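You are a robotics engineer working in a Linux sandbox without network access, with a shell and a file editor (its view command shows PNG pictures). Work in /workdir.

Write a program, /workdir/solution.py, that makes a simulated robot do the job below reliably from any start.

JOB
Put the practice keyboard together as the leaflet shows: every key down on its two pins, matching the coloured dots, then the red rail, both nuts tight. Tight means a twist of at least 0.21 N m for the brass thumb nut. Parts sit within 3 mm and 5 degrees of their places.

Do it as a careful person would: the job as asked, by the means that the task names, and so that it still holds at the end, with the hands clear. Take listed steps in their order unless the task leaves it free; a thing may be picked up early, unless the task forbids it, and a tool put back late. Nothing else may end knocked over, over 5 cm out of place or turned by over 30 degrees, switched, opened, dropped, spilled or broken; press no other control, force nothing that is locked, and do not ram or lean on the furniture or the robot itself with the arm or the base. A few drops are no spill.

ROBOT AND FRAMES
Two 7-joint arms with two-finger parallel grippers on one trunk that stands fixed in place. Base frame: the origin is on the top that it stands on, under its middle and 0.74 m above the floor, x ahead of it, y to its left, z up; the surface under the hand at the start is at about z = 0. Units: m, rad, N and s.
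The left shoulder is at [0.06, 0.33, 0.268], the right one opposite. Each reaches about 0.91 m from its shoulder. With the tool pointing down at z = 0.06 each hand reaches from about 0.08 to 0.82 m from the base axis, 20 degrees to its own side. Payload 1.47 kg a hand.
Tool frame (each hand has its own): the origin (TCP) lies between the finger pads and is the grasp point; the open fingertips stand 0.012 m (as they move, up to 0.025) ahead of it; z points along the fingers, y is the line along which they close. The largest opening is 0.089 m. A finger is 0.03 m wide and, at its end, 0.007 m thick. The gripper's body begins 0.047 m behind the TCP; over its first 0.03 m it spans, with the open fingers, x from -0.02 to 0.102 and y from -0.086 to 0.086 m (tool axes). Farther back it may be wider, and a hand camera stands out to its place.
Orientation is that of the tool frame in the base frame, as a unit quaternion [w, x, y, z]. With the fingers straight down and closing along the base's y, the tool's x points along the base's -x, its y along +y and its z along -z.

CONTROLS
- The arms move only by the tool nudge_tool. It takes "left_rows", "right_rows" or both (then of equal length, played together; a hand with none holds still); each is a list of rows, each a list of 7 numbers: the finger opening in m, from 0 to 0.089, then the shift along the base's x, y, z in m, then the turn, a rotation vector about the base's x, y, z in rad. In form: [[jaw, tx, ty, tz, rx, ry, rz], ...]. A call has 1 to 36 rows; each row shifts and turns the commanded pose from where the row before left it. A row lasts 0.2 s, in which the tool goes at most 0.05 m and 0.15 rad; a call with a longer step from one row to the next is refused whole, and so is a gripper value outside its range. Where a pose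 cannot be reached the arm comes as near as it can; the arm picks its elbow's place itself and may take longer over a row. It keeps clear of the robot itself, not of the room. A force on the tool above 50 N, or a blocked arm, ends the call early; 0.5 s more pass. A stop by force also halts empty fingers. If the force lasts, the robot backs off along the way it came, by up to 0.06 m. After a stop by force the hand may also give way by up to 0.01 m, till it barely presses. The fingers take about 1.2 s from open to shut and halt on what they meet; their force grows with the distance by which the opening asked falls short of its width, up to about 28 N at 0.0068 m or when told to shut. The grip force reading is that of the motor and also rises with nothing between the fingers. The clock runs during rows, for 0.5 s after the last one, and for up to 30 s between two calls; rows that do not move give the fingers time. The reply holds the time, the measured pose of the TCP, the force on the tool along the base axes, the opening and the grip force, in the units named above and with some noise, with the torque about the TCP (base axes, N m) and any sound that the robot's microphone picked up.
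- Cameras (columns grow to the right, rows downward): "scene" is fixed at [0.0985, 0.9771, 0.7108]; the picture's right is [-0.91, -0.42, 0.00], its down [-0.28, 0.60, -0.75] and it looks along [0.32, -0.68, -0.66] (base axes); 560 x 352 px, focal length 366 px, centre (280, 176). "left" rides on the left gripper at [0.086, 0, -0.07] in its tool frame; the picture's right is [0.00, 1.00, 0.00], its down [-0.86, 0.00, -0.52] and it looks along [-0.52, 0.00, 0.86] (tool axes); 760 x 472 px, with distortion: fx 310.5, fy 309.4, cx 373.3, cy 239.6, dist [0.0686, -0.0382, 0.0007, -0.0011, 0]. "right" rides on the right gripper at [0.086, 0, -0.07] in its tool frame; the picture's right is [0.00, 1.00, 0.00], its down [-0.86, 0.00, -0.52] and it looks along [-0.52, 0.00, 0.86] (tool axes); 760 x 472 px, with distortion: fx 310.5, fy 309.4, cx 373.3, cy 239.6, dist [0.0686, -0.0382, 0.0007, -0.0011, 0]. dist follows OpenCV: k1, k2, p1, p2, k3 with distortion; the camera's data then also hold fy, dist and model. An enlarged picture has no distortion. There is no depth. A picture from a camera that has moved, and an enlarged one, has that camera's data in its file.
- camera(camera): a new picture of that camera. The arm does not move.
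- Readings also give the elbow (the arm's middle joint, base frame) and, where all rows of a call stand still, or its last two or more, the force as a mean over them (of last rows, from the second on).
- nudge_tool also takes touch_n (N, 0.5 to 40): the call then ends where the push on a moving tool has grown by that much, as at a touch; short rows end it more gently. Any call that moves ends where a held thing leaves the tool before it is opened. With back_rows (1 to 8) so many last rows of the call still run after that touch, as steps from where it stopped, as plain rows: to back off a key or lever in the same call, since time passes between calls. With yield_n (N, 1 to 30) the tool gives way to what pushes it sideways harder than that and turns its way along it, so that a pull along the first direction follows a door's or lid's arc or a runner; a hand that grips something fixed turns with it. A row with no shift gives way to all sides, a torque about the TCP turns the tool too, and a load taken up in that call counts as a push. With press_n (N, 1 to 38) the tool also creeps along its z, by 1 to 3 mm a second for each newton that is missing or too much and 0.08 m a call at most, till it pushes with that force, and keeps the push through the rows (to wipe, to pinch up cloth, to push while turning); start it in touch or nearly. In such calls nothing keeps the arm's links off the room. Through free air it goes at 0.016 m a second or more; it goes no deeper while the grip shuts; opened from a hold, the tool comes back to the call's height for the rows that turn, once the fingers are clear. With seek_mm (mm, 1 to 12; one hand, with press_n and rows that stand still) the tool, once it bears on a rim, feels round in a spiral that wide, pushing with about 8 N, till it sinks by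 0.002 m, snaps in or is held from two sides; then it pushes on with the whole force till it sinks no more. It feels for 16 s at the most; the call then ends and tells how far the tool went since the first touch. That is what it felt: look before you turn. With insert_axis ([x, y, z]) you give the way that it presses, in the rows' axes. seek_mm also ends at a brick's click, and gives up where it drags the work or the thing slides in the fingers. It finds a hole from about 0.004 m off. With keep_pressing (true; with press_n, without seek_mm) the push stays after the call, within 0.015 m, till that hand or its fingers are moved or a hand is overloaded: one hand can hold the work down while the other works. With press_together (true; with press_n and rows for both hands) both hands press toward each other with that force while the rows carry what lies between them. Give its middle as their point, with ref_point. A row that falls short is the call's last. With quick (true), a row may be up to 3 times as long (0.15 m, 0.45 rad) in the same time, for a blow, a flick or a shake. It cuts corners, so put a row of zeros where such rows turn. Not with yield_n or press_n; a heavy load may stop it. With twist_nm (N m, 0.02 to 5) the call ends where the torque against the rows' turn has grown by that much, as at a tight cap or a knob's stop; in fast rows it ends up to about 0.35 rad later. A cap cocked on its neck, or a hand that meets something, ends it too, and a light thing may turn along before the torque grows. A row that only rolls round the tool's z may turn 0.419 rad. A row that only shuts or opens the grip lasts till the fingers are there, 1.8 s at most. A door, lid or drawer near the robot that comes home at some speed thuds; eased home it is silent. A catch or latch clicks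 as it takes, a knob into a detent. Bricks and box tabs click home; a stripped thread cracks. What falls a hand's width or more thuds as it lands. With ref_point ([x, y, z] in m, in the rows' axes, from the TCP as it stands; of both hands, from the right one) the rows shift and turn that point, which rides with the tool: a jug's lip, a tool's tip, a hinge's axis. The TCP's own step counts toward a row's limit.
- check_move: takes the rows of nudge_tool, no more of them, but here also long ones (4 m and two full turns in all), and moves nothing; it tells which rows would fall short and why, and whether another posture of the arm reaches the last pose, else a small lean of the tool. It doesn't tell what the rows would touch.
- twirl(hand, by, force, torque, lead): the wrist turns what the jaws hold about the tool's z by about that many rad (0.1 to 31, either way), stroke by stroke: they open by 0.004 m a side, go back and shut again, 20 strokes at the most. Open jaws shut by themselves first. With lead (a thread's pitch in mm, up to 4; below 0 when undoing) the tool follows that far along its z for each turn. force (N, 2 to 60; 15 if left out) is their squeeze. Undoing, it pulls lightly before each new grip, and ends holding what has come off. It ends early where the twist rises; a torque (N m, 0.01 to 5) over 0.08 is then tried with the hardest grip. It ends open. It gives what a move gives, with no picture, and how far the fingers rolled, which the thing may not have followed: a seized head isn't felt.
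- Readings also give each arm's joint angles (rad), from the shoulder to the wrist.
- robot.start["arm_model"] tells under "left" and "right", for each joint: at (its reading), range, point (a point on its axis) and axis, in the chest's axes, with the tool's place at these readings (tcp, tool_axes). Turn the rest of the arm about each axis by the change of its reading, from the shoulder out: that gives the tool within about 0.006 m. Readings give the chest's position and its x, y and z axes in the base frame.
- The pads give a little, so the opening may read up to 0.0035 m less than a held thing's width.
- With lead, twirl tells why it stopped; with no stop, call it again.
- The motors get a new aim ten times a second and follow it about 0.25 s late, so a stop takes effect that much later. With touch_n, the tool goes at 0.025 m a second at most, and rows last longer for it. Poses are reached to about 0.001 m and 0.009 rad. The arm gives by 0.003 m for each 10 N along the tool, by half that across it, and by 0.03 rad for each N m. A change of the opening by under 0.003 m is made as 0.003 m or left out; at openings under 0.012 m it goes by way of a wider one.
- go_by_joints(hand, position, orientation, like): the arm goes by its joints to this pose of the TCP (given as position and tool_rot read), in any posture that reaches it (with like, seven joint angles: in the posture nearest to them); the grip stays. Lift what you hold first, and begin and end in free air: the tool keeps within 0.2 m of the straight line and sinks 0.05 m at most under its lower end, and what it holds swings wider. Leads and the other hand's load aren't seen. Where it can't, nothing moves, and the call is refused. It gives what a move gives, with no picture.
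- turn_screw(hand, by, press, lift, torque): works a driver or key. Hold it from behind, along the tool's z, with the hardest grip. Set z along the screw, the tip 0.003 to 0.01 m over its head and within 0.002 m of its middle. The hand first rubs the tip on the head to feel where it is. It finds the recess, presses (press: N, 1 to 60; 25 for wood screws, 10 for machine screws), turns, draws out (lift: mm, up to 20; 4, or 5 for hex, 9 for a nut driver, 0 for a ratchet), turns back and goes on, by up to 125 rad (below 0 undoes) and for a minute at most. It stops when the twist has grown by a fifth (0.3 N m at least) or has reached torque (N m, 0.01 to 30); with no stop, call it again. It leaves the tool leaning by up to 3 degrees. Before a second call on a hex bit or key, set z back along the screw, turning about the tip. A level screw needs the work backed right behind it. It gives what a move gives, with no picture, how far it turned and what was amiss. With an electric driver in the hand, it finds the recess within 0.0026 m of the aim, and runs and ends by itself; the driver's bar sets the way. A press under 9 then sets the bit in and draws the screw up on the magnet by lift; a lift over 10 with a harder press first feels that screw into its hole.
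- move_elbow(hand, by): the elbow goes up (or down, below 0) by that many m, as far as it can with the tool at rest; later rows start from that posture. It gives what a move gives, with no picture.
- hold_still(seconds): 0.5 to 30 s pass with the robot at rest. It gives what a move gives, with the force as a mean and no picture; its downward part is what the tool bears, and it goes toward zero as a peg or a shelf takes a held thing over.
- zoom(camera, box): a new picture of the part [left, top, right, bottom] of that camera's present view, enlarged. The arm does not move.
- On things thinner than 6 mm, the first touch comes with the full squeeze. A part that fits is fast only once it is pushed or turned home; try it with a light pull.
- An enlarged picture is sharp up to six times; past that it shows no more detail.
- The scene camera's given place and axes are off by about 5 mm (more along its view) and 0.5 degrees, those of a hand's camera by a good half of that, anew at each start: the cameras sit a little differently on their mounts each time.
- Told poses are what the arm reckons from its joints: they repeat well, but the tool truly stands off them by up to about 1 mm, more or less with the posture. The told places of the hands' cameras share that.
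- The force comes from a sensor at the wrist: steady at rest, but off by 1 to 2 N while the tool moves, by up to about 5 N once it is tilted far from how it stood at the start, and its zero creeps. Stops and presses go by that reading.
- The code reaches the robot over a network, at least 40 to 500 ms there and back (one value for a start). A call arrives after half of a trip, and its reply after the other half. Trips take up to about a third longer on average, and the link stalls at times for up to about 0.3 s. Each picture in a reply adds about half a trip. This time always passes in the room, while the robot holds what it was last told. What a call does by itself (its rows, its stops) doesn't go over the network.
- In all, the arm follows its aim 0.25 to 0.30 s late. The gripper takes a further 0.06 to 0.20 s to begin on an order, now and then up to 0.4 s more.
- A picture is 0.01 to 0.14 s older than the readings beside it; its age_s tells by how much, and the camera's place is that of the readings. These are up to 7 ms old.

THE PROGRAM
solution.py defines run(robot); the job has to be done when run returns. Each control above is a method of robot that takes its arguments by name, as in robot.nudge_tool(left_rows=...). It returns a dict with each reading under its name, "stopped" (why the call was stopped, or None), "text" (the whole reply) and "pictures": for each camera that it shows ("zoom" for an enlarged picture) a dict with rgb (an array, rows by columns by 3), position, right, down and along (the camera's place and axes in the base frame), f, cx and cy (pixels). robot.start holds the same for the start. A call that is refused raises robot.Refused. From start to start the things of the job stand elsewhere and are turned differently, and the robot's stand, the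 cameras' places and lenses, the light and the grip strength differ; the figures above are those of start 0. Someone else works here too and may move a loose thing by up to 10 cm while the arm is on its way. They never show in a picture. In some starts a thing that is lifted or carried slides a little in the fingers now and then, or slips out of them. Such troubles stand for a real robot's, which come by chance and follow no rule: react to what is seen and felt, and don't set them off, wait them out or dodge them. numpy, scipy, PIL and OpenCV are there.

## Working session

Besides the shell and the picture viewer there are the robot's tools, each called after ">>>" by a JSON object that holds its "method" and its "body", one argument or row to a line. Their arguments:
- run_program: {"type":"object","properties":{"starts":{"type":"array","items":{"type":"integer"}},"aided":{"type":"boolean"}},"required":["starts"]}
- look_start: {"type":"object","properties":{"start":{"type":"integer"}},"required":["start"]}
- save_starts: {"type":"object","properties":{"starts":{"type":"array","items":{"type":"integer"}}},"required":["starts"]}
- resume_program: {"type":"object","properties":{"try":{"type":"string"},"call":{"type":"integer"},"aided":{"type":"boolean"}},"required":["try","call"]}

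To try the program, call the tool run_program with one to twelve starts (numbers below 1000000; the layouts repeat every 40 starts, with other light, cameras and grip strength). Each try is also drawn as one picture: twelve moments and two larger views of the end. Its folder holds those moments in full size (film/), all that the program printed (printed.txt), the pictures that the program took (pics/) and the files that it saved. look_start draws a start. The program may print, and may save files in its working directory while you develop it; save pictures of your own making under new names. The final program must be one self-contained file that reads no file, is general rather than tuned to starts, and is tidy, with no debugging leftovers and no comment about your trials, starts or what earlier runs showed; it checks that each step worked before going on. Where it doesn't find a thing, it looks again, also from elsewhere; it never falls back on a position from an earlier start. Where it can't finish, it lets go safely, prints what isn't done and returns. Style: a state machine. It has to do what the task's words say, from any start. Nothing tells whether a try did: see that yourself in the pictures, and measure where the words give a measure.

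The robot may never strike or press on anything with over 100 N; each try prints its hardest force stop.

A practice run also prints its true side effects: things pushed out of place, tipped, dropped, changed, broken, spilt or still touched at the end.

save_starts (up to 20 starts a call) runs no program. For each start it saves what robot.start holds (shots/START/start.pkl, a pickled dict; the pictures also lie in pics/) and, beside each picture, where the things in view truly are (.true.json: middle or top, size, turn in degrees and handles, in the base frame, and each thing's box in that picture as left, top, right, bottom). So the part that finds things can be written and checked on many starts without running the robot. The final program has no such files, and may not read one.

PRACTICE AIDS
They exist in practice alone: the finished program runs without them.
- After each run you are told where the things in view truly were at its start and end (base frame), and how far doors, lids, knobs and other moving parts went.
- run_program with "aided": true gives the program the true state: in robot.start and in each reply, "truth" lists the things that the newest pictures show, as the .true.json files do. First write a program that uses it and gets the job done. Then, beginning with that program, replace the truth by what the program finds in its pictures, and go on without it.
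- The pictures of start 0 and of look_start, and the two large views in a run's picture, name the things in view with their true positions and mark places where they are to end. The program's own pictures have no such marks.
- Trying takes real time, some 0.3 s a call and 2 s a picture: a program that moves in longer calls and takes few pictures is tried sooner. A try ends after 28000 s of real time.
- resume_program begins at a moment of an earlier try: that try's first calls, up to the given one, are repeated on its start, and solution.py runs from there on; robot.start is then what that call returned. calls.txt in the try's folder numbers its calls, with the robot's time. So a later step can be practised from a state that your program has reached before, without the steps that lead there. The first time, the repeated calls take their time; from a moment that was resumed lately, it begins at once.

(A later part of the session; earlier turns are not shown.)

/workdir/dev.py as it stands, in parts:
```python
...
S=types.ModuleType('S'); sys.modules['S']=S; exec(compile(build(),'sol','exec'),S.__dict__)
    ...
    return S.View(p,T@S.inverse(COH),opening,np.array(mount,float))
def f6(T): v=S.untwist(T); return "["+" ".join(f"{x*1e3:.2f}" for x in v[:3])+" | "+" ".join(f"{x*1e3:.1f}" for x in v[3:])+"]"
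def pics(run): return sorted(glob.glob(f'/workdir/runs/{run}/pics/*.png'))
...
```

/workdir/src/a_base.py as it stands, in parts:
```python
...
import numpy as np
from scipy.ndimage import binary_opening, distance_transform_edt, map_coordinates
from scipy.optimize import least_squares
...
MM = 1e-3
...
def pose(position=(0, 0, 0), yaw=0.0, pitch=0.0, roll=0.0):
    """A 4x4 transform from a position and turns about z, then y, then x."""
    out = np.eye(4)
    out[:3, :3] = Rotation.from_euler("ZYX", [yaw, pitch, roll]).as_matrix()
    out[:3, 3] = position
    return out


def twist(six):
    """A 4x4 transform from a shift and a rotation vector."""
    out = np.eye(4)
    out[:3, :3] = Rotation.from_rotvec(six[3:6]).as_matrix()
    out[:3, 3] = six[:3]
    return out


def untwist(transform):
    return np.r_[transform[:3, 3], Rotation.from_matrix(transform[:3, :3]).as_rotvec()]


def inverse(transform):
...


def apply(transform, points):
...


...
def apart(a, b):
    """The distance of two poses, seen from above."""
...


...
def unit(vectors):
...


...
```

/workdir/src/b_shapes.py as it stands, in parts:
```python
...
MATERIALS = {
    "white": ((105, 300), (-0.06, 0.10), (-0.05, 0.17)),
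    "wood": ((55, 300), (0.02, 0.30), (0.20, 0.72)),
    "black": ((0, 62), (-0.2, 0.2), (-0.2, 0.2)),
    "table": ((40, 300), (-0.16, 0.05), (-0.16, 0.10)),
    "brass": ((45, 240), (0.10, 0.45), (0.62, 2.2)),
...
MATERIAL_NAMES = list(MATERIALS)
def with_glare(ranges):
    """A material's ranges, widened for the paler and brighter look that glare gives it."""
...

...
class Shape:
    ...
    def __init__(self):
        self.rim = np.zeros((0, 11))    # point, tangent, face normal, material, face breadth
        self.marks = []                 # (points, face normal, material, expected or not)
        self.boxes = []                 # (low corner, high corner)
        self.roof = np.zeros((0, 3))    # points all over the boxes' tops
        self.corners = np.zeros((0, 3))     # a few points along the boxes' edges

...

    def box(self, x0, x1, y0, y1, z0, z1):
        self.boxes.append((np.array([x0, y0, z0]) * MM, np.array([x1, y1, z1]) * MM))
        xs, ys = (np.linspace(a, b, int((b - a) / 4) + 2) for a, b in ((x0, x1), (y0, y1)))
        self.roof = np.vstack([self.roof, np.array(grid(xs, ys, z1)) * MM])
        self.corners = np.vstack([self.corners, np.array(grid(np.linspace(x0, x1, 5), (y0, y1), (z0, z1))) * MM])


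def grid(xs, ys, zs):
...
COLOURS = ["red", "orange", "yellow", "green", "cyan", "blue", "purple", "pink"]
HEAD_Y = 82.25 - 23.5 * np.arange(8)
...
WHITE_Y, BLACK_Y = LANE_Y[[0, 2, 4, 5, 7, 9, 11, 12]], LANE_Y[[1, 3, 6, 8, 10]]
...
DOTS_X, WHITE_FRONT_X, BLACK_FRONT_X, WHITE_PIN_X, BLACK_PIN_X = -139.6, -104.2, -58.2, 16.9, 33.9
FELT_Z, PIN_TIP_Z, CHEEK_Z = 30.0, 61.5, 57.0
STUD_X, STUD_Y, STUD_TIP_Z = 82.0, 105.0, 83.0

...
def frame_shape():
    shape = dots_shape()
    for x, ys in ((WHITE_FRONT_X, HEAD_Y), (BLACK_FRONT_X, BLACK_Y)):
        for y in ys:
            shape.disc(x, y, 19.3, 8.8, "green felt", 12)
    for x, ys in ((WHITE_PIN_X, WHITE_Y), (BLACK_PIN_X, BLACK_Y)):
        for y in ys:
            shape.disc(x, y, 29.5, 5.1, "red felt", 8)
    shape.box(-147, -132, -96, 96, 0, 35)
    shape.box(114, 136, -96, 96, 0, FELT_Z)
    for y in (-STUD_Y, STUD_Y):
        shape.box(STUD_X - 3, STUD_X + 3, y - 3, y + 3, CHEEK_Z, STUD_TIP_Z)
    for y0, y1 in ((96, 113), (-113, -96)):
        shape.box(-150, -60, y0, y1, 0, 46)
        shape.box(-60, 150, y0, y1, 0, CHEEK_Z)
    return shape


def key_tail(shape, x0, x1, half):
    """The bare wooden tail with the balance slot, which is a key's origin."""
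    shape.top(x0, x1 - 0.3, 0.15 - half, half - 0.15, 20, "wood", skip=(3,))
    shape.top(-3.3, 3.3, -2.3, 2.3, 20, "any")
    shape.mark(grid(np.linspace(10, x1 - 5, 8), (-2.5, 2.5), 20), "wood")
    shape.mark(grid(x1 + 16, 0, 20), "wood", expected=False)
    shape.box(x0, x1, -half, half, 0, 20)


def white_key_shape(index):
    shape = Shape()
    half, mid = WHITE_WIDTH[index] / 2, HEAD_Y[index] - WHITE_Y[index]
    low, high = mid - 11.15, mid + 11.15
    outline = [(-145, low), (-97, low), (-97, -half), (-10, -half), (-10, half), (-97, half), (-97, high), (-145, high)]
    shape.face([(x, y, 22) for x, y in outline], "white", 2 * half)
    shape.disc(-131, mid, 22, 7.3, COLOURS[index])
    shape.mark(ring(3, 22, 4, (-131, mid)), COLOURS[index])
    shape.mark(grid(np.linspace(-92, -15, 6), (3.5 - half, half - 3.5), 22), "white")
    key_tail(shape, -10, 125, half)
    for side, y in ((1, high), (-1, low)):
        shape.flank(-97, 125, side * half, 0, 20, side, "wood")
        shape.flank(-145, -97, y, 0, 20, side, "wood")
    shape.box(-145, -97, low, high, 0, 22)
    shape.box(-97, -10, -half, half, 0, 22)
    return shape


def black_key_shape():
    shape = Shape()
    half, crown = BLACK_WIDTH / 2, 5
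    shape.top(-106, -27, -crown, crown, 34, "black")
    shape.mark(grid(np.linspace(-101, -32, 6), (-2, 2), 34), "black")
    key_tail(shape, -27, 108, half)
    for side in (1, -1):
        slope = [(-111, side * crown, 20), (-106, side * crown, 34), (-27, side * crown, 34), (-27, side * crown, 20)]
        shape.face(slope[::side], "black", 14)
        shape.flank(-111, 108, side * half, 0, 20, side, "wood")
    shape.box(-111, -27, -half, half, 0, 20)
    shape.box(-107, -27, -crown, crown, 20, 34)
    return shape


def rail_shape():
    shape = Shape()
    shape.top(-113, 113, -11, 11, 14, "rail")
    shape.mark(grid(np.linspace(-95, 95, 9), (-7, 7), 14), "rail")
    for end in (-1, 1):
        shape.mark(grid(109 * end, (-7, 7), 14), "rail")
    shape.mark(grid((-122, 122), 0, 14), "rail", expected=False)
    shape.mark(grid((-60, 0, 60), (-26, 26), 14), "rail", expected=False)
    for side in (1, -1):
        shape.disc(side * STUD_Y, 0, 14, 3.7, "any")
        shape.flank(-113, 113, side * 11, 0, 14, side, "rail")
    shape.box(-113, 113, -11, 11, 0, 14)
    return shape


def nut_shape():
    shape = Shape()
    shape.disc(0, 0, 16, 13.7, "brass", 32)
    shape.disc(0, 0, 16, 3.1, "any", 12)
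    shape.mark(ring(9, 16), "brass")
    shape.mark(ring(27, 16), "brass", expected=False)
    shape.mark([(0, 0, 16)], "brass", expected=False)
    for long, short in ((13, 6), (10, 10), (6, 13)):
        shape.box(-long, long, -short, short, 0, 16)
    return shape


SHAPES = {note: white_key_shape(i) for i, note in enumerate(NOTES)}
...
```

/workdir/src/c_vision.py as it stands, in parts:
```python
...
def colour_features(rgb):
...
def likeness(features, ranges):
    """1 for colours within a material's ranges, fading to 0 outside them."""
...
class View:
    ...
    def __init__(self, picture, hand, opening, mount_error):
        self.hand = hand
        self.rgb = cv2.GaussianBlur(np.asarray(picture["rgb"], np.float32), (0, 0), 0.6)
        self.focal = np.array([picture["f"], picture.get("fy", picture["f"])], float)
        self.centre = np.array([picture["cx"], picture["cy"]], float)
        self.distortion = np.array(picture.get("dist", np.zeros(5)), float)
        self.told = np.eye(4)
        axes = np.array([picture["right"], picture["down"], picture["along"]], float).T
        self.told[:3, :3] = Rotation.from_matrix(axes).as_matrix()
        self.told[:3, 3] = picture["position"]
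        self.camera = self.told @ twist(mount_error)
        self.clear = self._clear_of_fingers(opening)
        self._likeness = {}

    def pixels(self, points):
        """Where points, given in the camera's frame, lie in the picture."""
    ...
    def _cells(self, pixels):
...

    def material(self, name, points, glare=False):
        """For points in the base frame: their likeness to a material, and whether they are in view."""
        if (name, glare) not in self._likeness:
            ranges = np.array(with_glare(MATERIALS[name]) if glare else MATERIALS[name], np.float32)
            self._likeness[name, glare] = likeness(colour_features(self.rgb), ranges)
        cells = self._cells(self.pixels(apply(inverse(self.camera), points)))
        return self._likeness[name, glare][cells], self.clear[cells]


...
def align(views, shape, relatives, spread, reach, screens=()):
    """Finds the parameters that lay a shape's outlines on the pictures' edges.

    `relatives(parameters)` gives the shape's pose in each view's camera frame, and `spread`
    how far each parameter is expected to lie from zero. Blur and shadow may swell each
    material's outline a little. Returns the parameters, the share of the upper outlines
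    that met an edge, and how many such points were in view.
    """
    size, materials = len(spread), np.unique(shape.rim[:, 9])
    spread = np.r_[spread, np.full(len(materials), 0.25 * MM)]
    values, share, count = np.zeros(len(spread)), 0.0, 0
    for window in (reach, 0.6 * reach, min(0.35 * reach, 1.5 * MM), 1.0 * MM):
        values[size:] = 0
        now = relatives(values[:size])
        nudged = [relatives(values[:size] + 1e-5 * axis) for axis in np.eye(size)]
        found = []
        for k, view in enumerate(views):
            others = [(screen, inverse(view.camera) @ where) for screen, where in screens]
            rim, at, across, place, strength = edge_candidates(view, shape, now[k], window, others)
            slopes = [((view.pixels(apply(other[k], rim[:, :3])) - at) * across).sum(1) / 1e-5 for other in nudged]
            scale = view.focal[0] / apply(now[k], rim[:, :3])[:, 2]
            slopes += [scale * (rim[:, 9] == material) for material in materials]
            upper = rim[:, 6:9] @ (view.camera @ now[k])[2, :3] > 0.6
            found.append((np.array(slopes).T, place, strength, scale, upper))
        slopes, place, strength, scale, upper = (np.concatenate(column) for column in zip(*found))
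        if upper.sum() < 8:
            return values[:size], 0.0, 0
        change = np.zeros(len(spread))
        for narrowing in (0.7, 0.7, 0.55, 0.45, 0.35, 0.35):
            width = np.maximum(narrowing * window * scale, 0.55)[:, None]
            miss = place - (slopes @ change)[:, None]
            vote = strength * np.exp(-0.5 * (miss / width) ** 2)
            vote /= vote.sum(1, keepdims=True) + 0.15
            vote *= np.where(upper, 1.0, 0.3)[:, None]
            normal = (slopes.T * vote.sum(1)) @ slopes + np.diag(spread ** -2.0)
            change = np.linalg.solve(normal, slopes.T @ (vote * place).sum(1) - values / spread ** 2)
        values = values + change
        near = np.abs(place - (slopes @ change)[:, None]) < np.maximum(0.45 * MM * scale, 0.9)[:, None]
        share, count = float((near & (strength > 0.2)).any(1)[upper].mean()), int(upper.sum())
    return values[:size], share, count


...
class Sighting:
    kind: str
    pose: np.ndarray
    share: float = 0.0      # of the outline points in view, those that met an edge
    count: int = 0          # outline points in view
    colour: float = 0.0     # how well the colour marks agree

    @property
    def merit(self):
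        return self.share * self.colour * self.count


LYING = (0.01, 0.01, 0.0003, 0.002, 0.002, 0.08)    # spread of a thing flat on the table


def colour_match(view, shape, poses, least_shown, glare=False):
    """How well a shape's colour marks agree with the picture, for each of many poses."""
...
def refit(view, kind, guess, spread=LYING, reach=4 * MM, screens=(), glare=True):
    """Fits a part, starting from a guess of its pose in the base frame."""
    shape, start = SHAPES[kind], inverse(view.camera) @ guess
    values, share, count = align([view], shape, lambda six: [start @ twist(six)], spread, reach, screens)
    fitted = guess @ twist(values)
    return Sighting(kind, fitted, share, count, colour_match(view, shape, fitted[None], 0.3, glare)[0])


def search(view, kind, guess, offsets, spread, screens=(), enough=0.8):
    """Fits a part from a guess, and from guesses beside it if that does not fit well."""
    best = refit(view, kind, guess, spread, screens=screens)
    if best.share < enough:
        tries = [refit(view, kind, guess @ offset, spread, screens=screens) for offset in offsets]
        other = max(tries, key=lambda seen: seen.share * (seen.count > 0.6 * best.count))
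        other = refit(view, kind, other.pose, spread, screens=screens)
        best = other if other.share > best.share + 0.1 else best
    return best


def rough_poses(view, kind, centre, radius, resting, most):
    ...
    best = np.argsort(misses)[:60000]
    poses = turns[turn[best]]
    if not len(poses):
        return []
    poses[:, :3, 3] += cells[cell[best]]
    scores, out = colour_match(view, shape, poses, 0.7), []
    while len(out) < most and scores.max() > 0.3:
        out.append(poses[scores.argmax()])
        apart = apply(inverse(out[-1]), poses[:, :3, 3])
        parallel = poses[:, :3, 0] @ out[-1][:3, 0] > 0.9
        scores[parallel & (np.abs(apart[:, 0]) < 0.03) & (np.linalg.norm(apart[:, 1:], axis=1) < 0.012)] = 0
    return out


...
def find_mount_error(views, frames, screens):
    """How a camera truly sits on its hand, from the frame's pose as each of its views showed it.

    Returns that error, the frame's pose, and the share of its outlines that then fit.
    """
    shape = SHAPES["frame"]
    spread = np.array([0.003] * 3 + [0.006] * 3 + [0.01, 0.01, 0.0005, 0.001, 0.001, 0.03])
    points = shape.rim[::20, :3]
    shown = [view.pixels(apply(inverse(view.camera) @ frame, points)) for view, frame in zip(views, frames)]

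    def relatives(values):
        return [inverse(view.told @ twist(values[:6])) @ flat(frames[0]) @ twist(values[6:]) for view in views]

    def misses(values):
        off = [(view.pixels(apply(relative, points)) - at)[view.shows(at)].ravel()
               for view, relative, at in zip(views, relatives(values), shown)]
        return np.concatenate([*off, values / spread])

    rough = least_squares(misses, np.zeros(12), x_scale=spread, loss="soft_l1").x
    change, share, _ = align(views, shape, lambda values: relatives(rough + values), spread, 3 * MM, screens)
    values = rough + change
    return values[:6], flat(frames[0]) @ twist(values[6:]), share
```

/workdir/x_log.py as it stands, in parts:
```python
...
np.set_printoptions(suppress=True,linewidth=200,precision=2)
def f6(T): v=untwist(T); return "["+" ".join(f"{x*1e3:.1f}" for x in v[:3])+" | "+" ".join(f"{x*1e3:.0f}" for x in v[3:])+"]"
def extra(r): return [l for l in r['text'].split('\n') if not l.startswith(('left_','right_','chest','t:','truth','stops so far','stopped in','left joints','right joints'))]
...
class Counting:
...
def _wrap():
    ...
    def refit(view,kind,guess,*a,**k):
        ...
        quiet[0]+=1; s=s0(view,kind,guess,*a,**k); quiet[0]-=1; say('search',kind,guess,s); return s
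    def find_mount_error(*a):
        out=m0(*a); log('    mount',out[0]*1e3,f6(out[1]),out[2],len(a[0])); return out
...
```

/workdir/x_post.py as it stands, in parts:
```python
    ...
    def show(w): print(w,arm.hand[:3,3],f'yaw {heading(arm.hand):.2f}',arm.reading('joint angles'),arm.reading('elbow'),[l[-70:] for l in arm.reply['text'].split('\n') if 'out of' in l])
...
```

View /workdir/v/a.png

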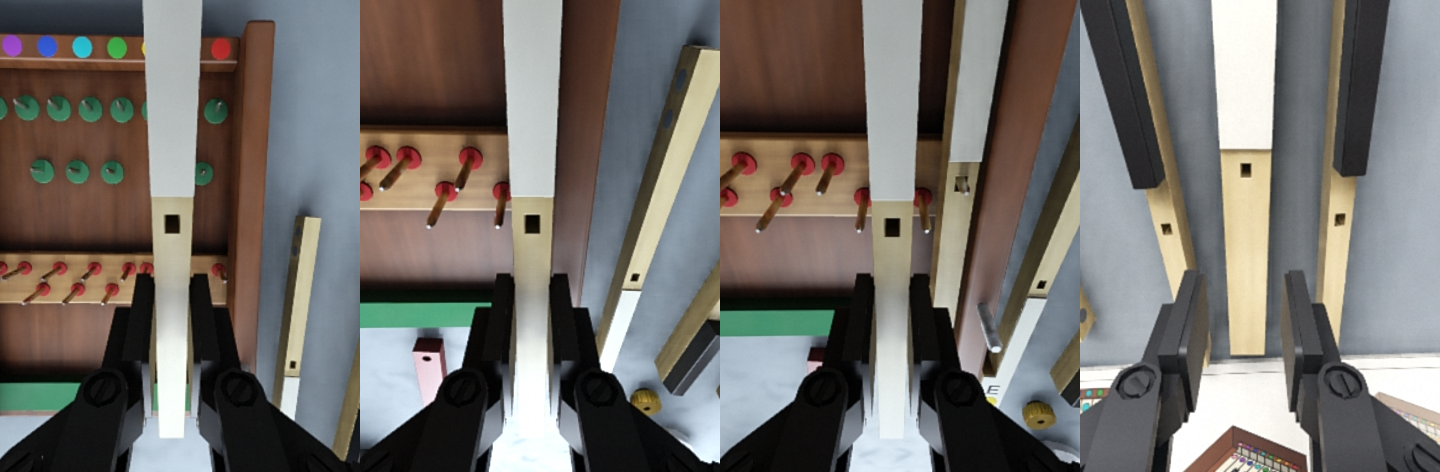

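```bash
cd /workdir; cp -r src src_025; python3 - <<'E'
import re
p='src/b_shapes.py'; s=open(p).read()
def rep(a,b):
    global s
    assert s.count(a)==1,(s.count(a),a); s=s.replace(a,b)
rep('''        self.roof = np.zeros((0, 3))    # points all over the boxes' tops
''','''        self.skin = np.zeros((0, 7))    # all over the boxes: point, normal, material
''')
rep('''    def box(self, x0, x1, y0, y1, z0, z1):
        self.boxes.append((np.array([x0, y0, z0]) * MM, np.array([x1, y1, z1]) * MM))
        xs, ys = (np.linspace(a, b, int((b - a) / 4) + 2) for a, b in ((x0, x1), (y0, y1)))
        self.roof = np.vstack([self.roof, np.array(grid(xs, ys, z1)) * MM])
        self.corners = np.vstack([self.corners, np.array(grid(np.linspace(x0, x1, 5), (y0, y1), (z0, z1))) * MM])
''','''    def box(self, x0, x1, y0, y1, z0, z1, material):
        low, high = np.array([x0, y0, z0]) * MM, np.array([x1, y1, z1]) * MM
        self.boxes.append((low, high))
        self.corners = np.vstack([self.corners, np.array(grid(np.linspace(x0, x1, 5), (y0, y1), (z0, z1))) * MM])
        steps = [np.linspace(a, b, int((b - a) / 0.0025) + 2) for a, b in zip(low, high)]
        for axis, (end, way) in itertools.product(range(3), ((0, -1), (-1, 1))):
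            points = grid(*(values[end] if k == axis else values for k, values in enumerate(steps)))
            rest = np.r_[way * np.eye(3)[axis], MATERIAL_NAMES.index(material)]
            self.skin = np.vstack([self.skin, np.c_[points, np.tile(rest, (len(points), 1))]])
        outside = self.skin[:, :3] + 0.5 * MM * self.skin[:, 3:6]
        self.skin = self.skin[~np.any([within(outside, *box) for box in self.boxes], 0)]

    def paint(self, x0, x1, y0, y1, z0, z1, material):
        chosen = within(self.skin[:, :3] / MM, (x0, y0, z0), (x1, y1, z1))
        self.skin[chosen, 6] = MATERIAL_NAMES.index(material)

    def roof(self, where):
        """Points all over the upper side of the shape at a pose."""
        return apply(where, self.skin[self.skin[:, 3:6] @ where[2, :3] > 0.3, :3])

    @property
    def middle(self):
        return (self.corners.min(0) + self.corners.max(0)) / 2


def within(points, low, high):
    return ((points >= low) & (points <= high)).all(-1)
''')
rep('''    shape.box(-147, -132, -96, 96, 0, 35)
    shape.box(114, 136, -96, 96, 0, FELT_Z)
    for y in (-STUD_Y, STUD_Y):
        shape.box(STUD_X - 3, STUD_X + 3, y - 3, y + 3, CHEEK_Z, STUD_TIP_Z)
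    for y0, y1 in ((96, 113), (-113, -96)):
        shape.box(-150, -60, y0, y1, 0, 46)
        shape.box(-60, 150, y0, y1, 0, CHEEK_Z)
    return shape
''','''    shape.box(-147, -132, -96, 96, 0, 35, "brown")
    shape.box(-132, 114, -96, 96, 0, 16, "brown")
    shape.box(7, 43, -96, 96, 16, 27, "any")
    shape.box(114, 136, -96, 96, 0, FELT_Z, "green felt")
    for y in (-STUD_Y, STUD_Y):
        shape.box(STUD_X - 3, STUD_X + 3, y - 3, y + 3, CHEEK_Z, STUD_TIP_Z, "any")
    for y0, y1 in ((96, 113), (-113, -96)):
        shape.box(-150, -60, y0, y1, 0, 46, "brown")
        shape.box(-60, 150, y0, y1, 0, CHEEK_Z, "brown")
    shape.paint(-146, -133, -96, 96, 34, 36, "any")
    return shape
''')
rep('''    "black": ((0, 62)''','''    "brown": ((15, 170), (0.25, 0.7), (0.0, 0.7)),
    "black": ((0, 62)''')
rep("shape.box(x0, x1, -half, half, 0, 20)",'shape.box(x0, x1, -half, half, 0, 20, "wood")')
rep('''    shape.box(-145, -97, low, high, 0, 22)
    shape.box(-97, -10, -half, half, 0, 22)
''','''    shape.box(-145, -97, low, high, 0, 22, "wood")
    shape.box(-97, -10, -half, half, 0, 22, "wood")
    shape.paint(-146, -10, -20, 20, 20.5, 23, "white")
    shape.paint(-137.5, -124.5, mid - 6.5, mid + 6.5, 21, 23, COLOURS[index])
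''')
rep('''    shape.box(-111, -27, -half, half, 0, 20)
    shape.box(-107, -27, -crown, crown, 20, 34)
''','''    shape.box(-111, -27, -half, half, 0, 20, "wood")
    shape.box(-107, -27, -crown, crown, 20, 34, "black")
''')
rep("shape.box(-113, 113, -11, 11, 0, 14)",'shape.box(-113, 113, -11, 11, 0, 14, "rail")')
rep("shape.box(-long, long, -short, short, 0, 16)",'shape.box(-long, long, -short, short, 0, 16, "brass")')
rep('''FELT_Z, PIN_TIP_Z, CHEEK_Z = 30.0, 61.5, 57.0
''','''FELT_Z, FRONT_TIP_Z, PIN_TIP_Z, CHEEK_Z = 30.0, 38.7, 61.5, 57.0
PIN_TIPS = MM * np.array(grid(WHITE_FRONT_X, HEAD_Y, FRONT_TIP_Z) + grid(BLACK_FRONT_X, BLACK_Y, FRONT_TIP_Z)
                         + grid(WHITE_PIN_X, WHITE_Y, PIN_TIP_Z) + grid(BLACK_PIN_X, BLACK_Y, PIN_TIP_Z))
''')
open(p,'w').write(s)

p='src/c_vision.py'; s=open(p).read()
rep('''    def material(self, name, points, glare=False):
        """For points in the base frame: their likeness to a material, and whether they are in view."""
        if (name, glare) not in self._likeness:
            ranges = np.array(with_glare(MATERIALS[name]) if glare else MATERIALS[name], np.float32)
            self._likeness[name, glare] = likeness(colour_features(self.rgb), ranges)
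        cells = self._cells(self.pixels(apply(inverse(self.camera), points)))
        return self._likeness[name, glare][cells], self.clear[cells]
''','''    def _like(self, name, glare=False):
        if (name, glare) not in self._likeness:
            ranges = np.array(with_glare(MATERIALS[name]) if glare else MATERIALS[name], np.float32)
            self._likeness[name, glare] = likeness(colour_features(self.rgb), ranges)
        return self._likeness[name, glare]

    def material(self, name, points, glare=False):
        """For points in the base frame: their likeness to a material, and whether they are in view."""
        cells = self._cells(self.pixels(apply(inverse(self.camera), points)))
        return self._like(name, glare)[cells], self.clear[cells]

    def expect(self, things):
        """Works out which pixels the table and the known things, as (shape, pose), account for."""
        points = np.vstack([apply(inverse(self.camera) @ where, shape.skin[:, :3]) for shape, where in things])
        materials = np.concatenate([shape.skin[:, 6] for shape, _ in things])
        far_first = np.argsort(-points[:, 2])
        coarse = tuple(index // 4 for index in self._cells(self.pixels(points[far_first])))
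        drawn = np.full((*np.array(self.clear.shape) // 4 + 1, 2), (9, MATERIAL_NAMES.index("table")), np.float32)
        drawn[coarse] = np.c_[points[:, 2], materials][far_first]
        depth, material = drawn[tuple(np.indices(self.clear.shape) // 4)].transpose(2, 0, 1)
        self._depth = maximum_filter(depth, 5)
        self._expected = np.maximum(self._like("table"), 0.5)
        for index in np.unique(material):
            like = self._like(MATERIAL_NAMES[int(index)]) * maximum_filter(material == index, 3)
            self._expected = np.maximum(self._expected, like)

    def novelty(self, name, points):
        """For points: how much better a material suits their pixels than what is expected, and whether they show."""
        points = apply(inverse(self.camera), points)
        cells = self._cells(self.pixels(points))
        shown = self.clear[cells] & (points[..., 2] < self._depth[cells] + 0.008)
        return (self._like(name)[cells] - self._expected[cells]) * shown, shown
''')
rep('''        self._likeness = {}
''','''        self._likeness, self._depth, self._expected = {}, None, None
''')
rep('''    material's outline a little. Returns the parameters, the share of the upper outlines
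    that met an edge, and how many such points were in view.
''','''    material's outline a little. Returns the parameters and, for the points of the upper
    outlines that were in view, whether each met an edge and whether it runs crosswise.
''')
rep('''    values, share, count = np.zeros(len(spread)), 0.0, 0
''','''    values = np.zeros(len(spread))
''')
rep('''            found.append((np.array(slopes).T, place, strength, scale, upper))
        slopes, place, strength, scale, upper = (np.concatenate(column) for column in zip(*found))
        if upper.sum() < 8:
            return values[:size], 0.0, 0
''','''            found.append((np.array(slopes).T, place, strength, scale, upper, np.abs(rim[:, 3]) < 0.7))
        slopes, place, strength, scale, upper, crosswise = (np.concatenate(column) for column in zip(*found))
        if upper.sum() < 8:
            return values[:size], np.zeros(1, bool), np.ones(1, bool)
''')
rep('''        near = np.abs(place - (slopes @ change)[:, None]) < np.maximum(0.45 * MM * scale, 0.9)[:, None]
        share, count = float((near & (strength > 0.2)).any(1)[upper].mean()), int(upper.sum())
    return values[:size], share, count
''','''    near = np.abs(place - (slopes @ change)[:, None]) < np.maximum(0.45 * MM * scale, 0.9)[:, None]
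    return values[:size], (near & (strength > 0.2)).any(1)[upper], crosswise[upper]
''')
rep('''    count: int = 0          # outline points in view
    colour: float = 0.0     # how well the colour marks agree
''','''    ends: float = 0.0       # the same for the outlines that run crosswise
    count: int = 0          # outline points in view
    colour: float = 0.0     # how well the colours agree
    astray: bool = False    # toppled, or lying on something
''')
rep('''        return self.share * self.colour * self.count
''','''        return self.share * self.colour * self.count

    @property
    def middle(self):
        return apply(self.pose, SHAPES[self.kind].middle)
''')
rep('''    values, share, count = align([view], shape, lambda six: [start @ twist(six)], spread, reach, screens)
    fitted = guess @ twist(values)
    return Sighting(kind, fitted, share, count, colour_match(view, shape, fitted[None], 0.3, glare)[0])
''','''    values, met, crosswise = align([view], shape, lambda six: [start @ twist(six)], spread, reach, screens)
    fitted = guess @ twist(values)
    colour = colour_match(view, shape, fitted[None], 0.3, glare)[0]
    return Sighting(kind, fitted, met.mean(), met[crosswise].sum() / max(crosswise.sum(), 1), len(met), colour)
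''')
rep('''    if best.share < enough:
        tries = [refit(view, kind, guess @ offset, spread, screens=screens) for offset in offsets]
        other = max(tries, key=lambda seen: seen.share * (seen.count > 0.6 * best.count))
        other = refit(view, kind, other.pose, spread, screens=screens)
        best = other if other.share > best.share + 0.1 else best
''','''    if min(best.share, best.ends + 0.2) < enough:
        tries = [refit(view, kind, guess @ offset, spread, screens=screens) for offset in offsets]
        other = max(tries, key=lambda seen: (seen.share + seen.ends) * (seen.count > 0.6 * best.count))
        other = refit(view, kind, other.pose, spread, screens=screens)
        best = other if other.share + other.ends > best.share + best.ends + 0.2 else best
''')
rep('''    change, share, _ = align(''','''    change, met, _ = align(''')
rep('''twist(values[6:]), share
''','''twist(values[6:]), met.mean()
''')
rep('''        apart = apply(inverse(out[-1]), poses[:, :3, 3])
''','''        off = apply(inverse(out[-1]), poses[:, :3, 3])
''')
rep("(np.abs(apart[:, 0]) < 0.03) & (np.linalg.norm(apart[:, 1:], axis=1) < 0.012)","(np.abs(off[:, 0]) < 0.03) & (np.linalg.norm(off[:, 1:], axis=1) < 0.012)")
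rep('''def find_mount_error(''','''def evidence(views, skin, poses):
    """For each of many poses: how much of a part's skin shows what nothing else explains, and how much could."""
    gained, possible = np.zeros(len(poses)), np.full(len(poses), 1e-6)
    for index in np.unique(skin[:, 6]):
        patch, turns = skin[skin[:, 6] == index], poses[:, :3, :3].transpose(0, 2, 1)
        points, normals = patch[:, :3] @ turns + poses[:, None, :3, 3], patch[:, 3:6] @ turns
        for view in views:
            facing = np.maximum((unit(view.camera[:3, 3] - points) * normals).sum(-1), 0)
            gain, shown = view.novelty(MATERIAL_NAMES[int(index)], points)
            gained += (facing * gain).sum(1)
            possible += (facing * shown).sum(1) / 2
    return gained, possible


def find_anyhow(views, kind, places):
    """The pose, any way up and at any height over some places, in which a part best explains the pictures.

    The views must have been told what to expect. The sighting's colour is the share of the
    part that they bear out, and its count the area of that share.
    """
    shape, chance = SHAPES[kind], np.random.default_rng(0)
    main = MATERIAL_NAMES[int(shape.skin[0, 6])]
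    points = (places[:, None] + grid(0, 0, np.arange(0.008, 0.11, 0.008))).reshape(-1, 3)
    gain, shown = np.sum([view.novelty(main, points) for view in views], 0)
    points = points[gain > 0.2 * np.maximum(shown, 2)]
    if len(points) < 3:
        return Sighting(kind, np.eye(4))
    skin = chance.permutation(shape.skin)[:400]
    skin[:, :3] -= shape.middle
    size = np.ptp(shape.corners, axis=0)

    def best_of(poses, sample):
        return poses[evidence(views, sample, poses)[0].argmax()]

    def polish(best, scales):
        for scale in scales:
            steps = chance.normal(size=(200, 6)) * (chance.random((200, 6)) < 0.5) * scale
            poses = best @ twists(steps * (0.05 * size[0], 0.003, 0.003, 0.25, 0.006 / size[0], 0.006 / size[0]))
            poses[:, 2, 3] -= np.minimum((poses[:, 2, :3] @ skin[:, :3].T).min(1) + poses[:, 2, 3], 0)
            best = best_of(poses, skin)
        return best

    a, b = points[chance.integers(len(points), size=(2, 6000))]
    x, y, z = (b - a).T
    angles = np.c_[np.arctan2(y, x), np.arctan2(-z, np.hypot(x, y)), chance.uniform(0, 2 * np.pi, len(a))]
    poses = twists(np.c_[a, Rotation.from_euler("ZYX", angles).as_rotvec()])
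    axis = polish(best_of(poses, skin[:80]), (2, 2, 1.5, 1.5, 1, 1))
    turned = [axis @ pose(yaw=yaw, roll=roll) for yaw, roll, _ in grid((0, np.pi), np.arange(4) * np.pi / 2, 0)]
    best = best_of(np.array([polish(start, (1.5, 1, 1, 0.7, 0.5, 0.3)) for start in turned]), skin)
    best = polish(best, (0.5, 0.3, 0.2, 0.15))
    (gained,), (possible,) = evidence(views, skin, best[None])
    area = gained * len(shape.skin) / len(skin)
    return Sighting(kind, best @ pose(-shape.middle), count=area, colour=gained / possible, astray=True)


def find_mount_error(''')
open(p,'w').write(s)

p='src/a_base.py'; s=open(p).read()
rep('''def twist(six):
    """A 4x4 transform from a shift and a rotation vector."""
    out = np.eye(4)
    out[:3, :3] = Rotation.from_rotvec(six[3:6]).as_matrix()
    out[:3, 3] = six[:3]
    return out


def untwist(transform):
    return np.r_[transform[:3, 3], Rotation.from_matrix(transform[:3, :3]).as_rotvec()]
''','''def twists(sixes):
    """4x4 transforms from rows of a shift and a rotation vector."""
    out = np.tile(np.eye(4), (len(sixes), 1, 1))
    out[:, :3, :3] = Rotation.from_rotvec(sixes[:, 3:6]).as_matrix()
    out[:, :3, 3] = sixes[:, :3]
    return out


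def twist(six):
    return twists(np.array([six], float))[0]
''')
rep("distance_transform_edt, map_coordinates","distance_transform_edt, map_coordinates, maximum_filter")
open(p,'w').write(s)
E
sed -i 's/def f6(T): v=S.untwist(T);/def f6(T): v=S.step_between(np.eye(4),T);/' dev.py; sed -i 's/v=untwist(T)/v=step_between(np.eye(4),T)/' x_log.py
python3 - <<'E'
import sys,time; sys.path.insert(0,'/workdir'); t=time.time()
from dev import *
print(time.time()-t,{k:len(v.skin) for k,v in S.SHAPES.items()})
P=pics('025_start8'); im=cv2.imread(P[11])[...,::-1].astype(np.float32)
for u,v in((380,230),(380,140),(235,200),(530,200),(380,350),(290,300),(380,405),(525,60),(450,90)): print(im[v,u],S.colour_features(im[v,u]).round(2))
im=cv2.imread(pics('025_start5')[33])[...,::-1].astype(np.float32)
for u,v in((280,80),(280,260),(420,200),(280,190)): print(im[v,u],S.colour_features(im[v,u]).round(2))
E
```

```text
0.7548770904541016 {'C': 4178, 'D': 4158, 'E': 4178, 'F': 3994, 'G': 3974, 'A': 3974, 'B': 3994, 'top C': 4720, 'black': 3580, 'rail': 3268, 'nut': 936, 'frame': 36666, 'dots': 0}
[88. 51. 31.] [60.67  0.51  0.45]
[71. 42. 28.] [51.    0.49  0.36]
[107.  64.  38.] [73.67  0.49  0.48]
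[93. 57. 37.] [66.33  0.46  0.4 ]
[75. 42. 25.] [51.33  0.54  0.46]
[110.  75.  40.] [79.    0.37  0.59]
[47. 92. 57.] [69.33 -0.63  0.45]
[33. 14.  8.] [22.33  0.72  0.41]
[17.  9.  6.] [14.67  0.48  0.26]
[102.  68.  50.] [77.33  0.39  0.29]
[157. 136. 133.] [1.46e+02 1.40e-01 2.00e-02]
[106.  85.  80.] [9.433e+01 2.100e-01 6.000e-02]
[161.  50.  55.] [ 9.267e+01  1.120e+00 -9.000e-02]
```

```bash
cd /workdir; cat x_reach.py | head -50; cat runs/027_start6/printed.txt | head -30 | cut -c1-260
```

```text
import re
np.set_printoptions(suppress=True,linewidth=200,precision=2)
def run(robot):
    A=Assembly(robot); L,R=A.arms; out=open('log.txt','w')
    def check(arm,target):
        way=arm.route(target@pose((0,0,0.12)))
        way=way[(len(way)-1)%3::3]+[target@pose((0,0,0.06)),target]
        r=robot.check_move(**{f"{arm.name}_rows":arm.rows(way[-36:])})
        t=r['text']
        if 'every row is in reach' in t: return 'ok'
        first=re.search(r'row (\d+)',t); k=len(way)-int(first.group(1)) if first else -1
        why='J'+''.join(re.findall(r'joint ([\d, ]+) at',t)[:1]).replace(' ','').replace(',','') if 'at its end' in t else 'B' if "robot's body" in t else 'O' if 'other arm' in t else 'S' if 'stretched' in t else 'F' if 'fold' in t else '?'
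        if why=='?' or why not in SEEN: SEEN.add(why); print(t[:420],file=out)
        return f'{why}/{k}'+('+' if 'another posture' in t and 'no other posture' not in t.lower() else '')
    SEEN=set(); rows=[]
    A.park(R); L.travel(pose((0.36,0.2,0.3),0.6))
    for bearing in(-1.5,-0.7,0.5):
        for rel in(np.pi,np.pi/2,-np.pi/2,0.3):
            for lean in(0,.25,.5,.75):
                res=[]
                for r in(.09,.11,.13,.15,.17,.19):
                    t=pose((*L.shoulder,0.03),bearing)@pose((r,0,0),0,lean)@pose(yaw=rel)
                    res.append(check(L,t))
                rows.append(f'b {bearing:4.1f} rel {rel:4.1f} lean {lean:4.2f} '+' '.join(f'{x:7s}' for x in res))
    A.park(L); R.travel(pose((0.36,-0.1,0.3),-0.3))
    for x,y in[(.059,.223),(.057,.177),(.119,.183),(.161,.255),(.129,.24),(.17,.28),(.21,.267),(.18,.33),(.1,.05),(.08,.1)]:
        rows.append(f'right {x} {y} '+' '.join(f'{check(R,pose((x,y,.03),yaw,p)):7s}' for yaw,p in[(0,0),(.8,0),(1.57,0),(1.57,-.4),(2.4,0),(2.4,-.4),(3.14,0),(3.14,-.4),(-2.3,0),(-1.57,0)]))
    print('\n'.join(rows),file=out)
```

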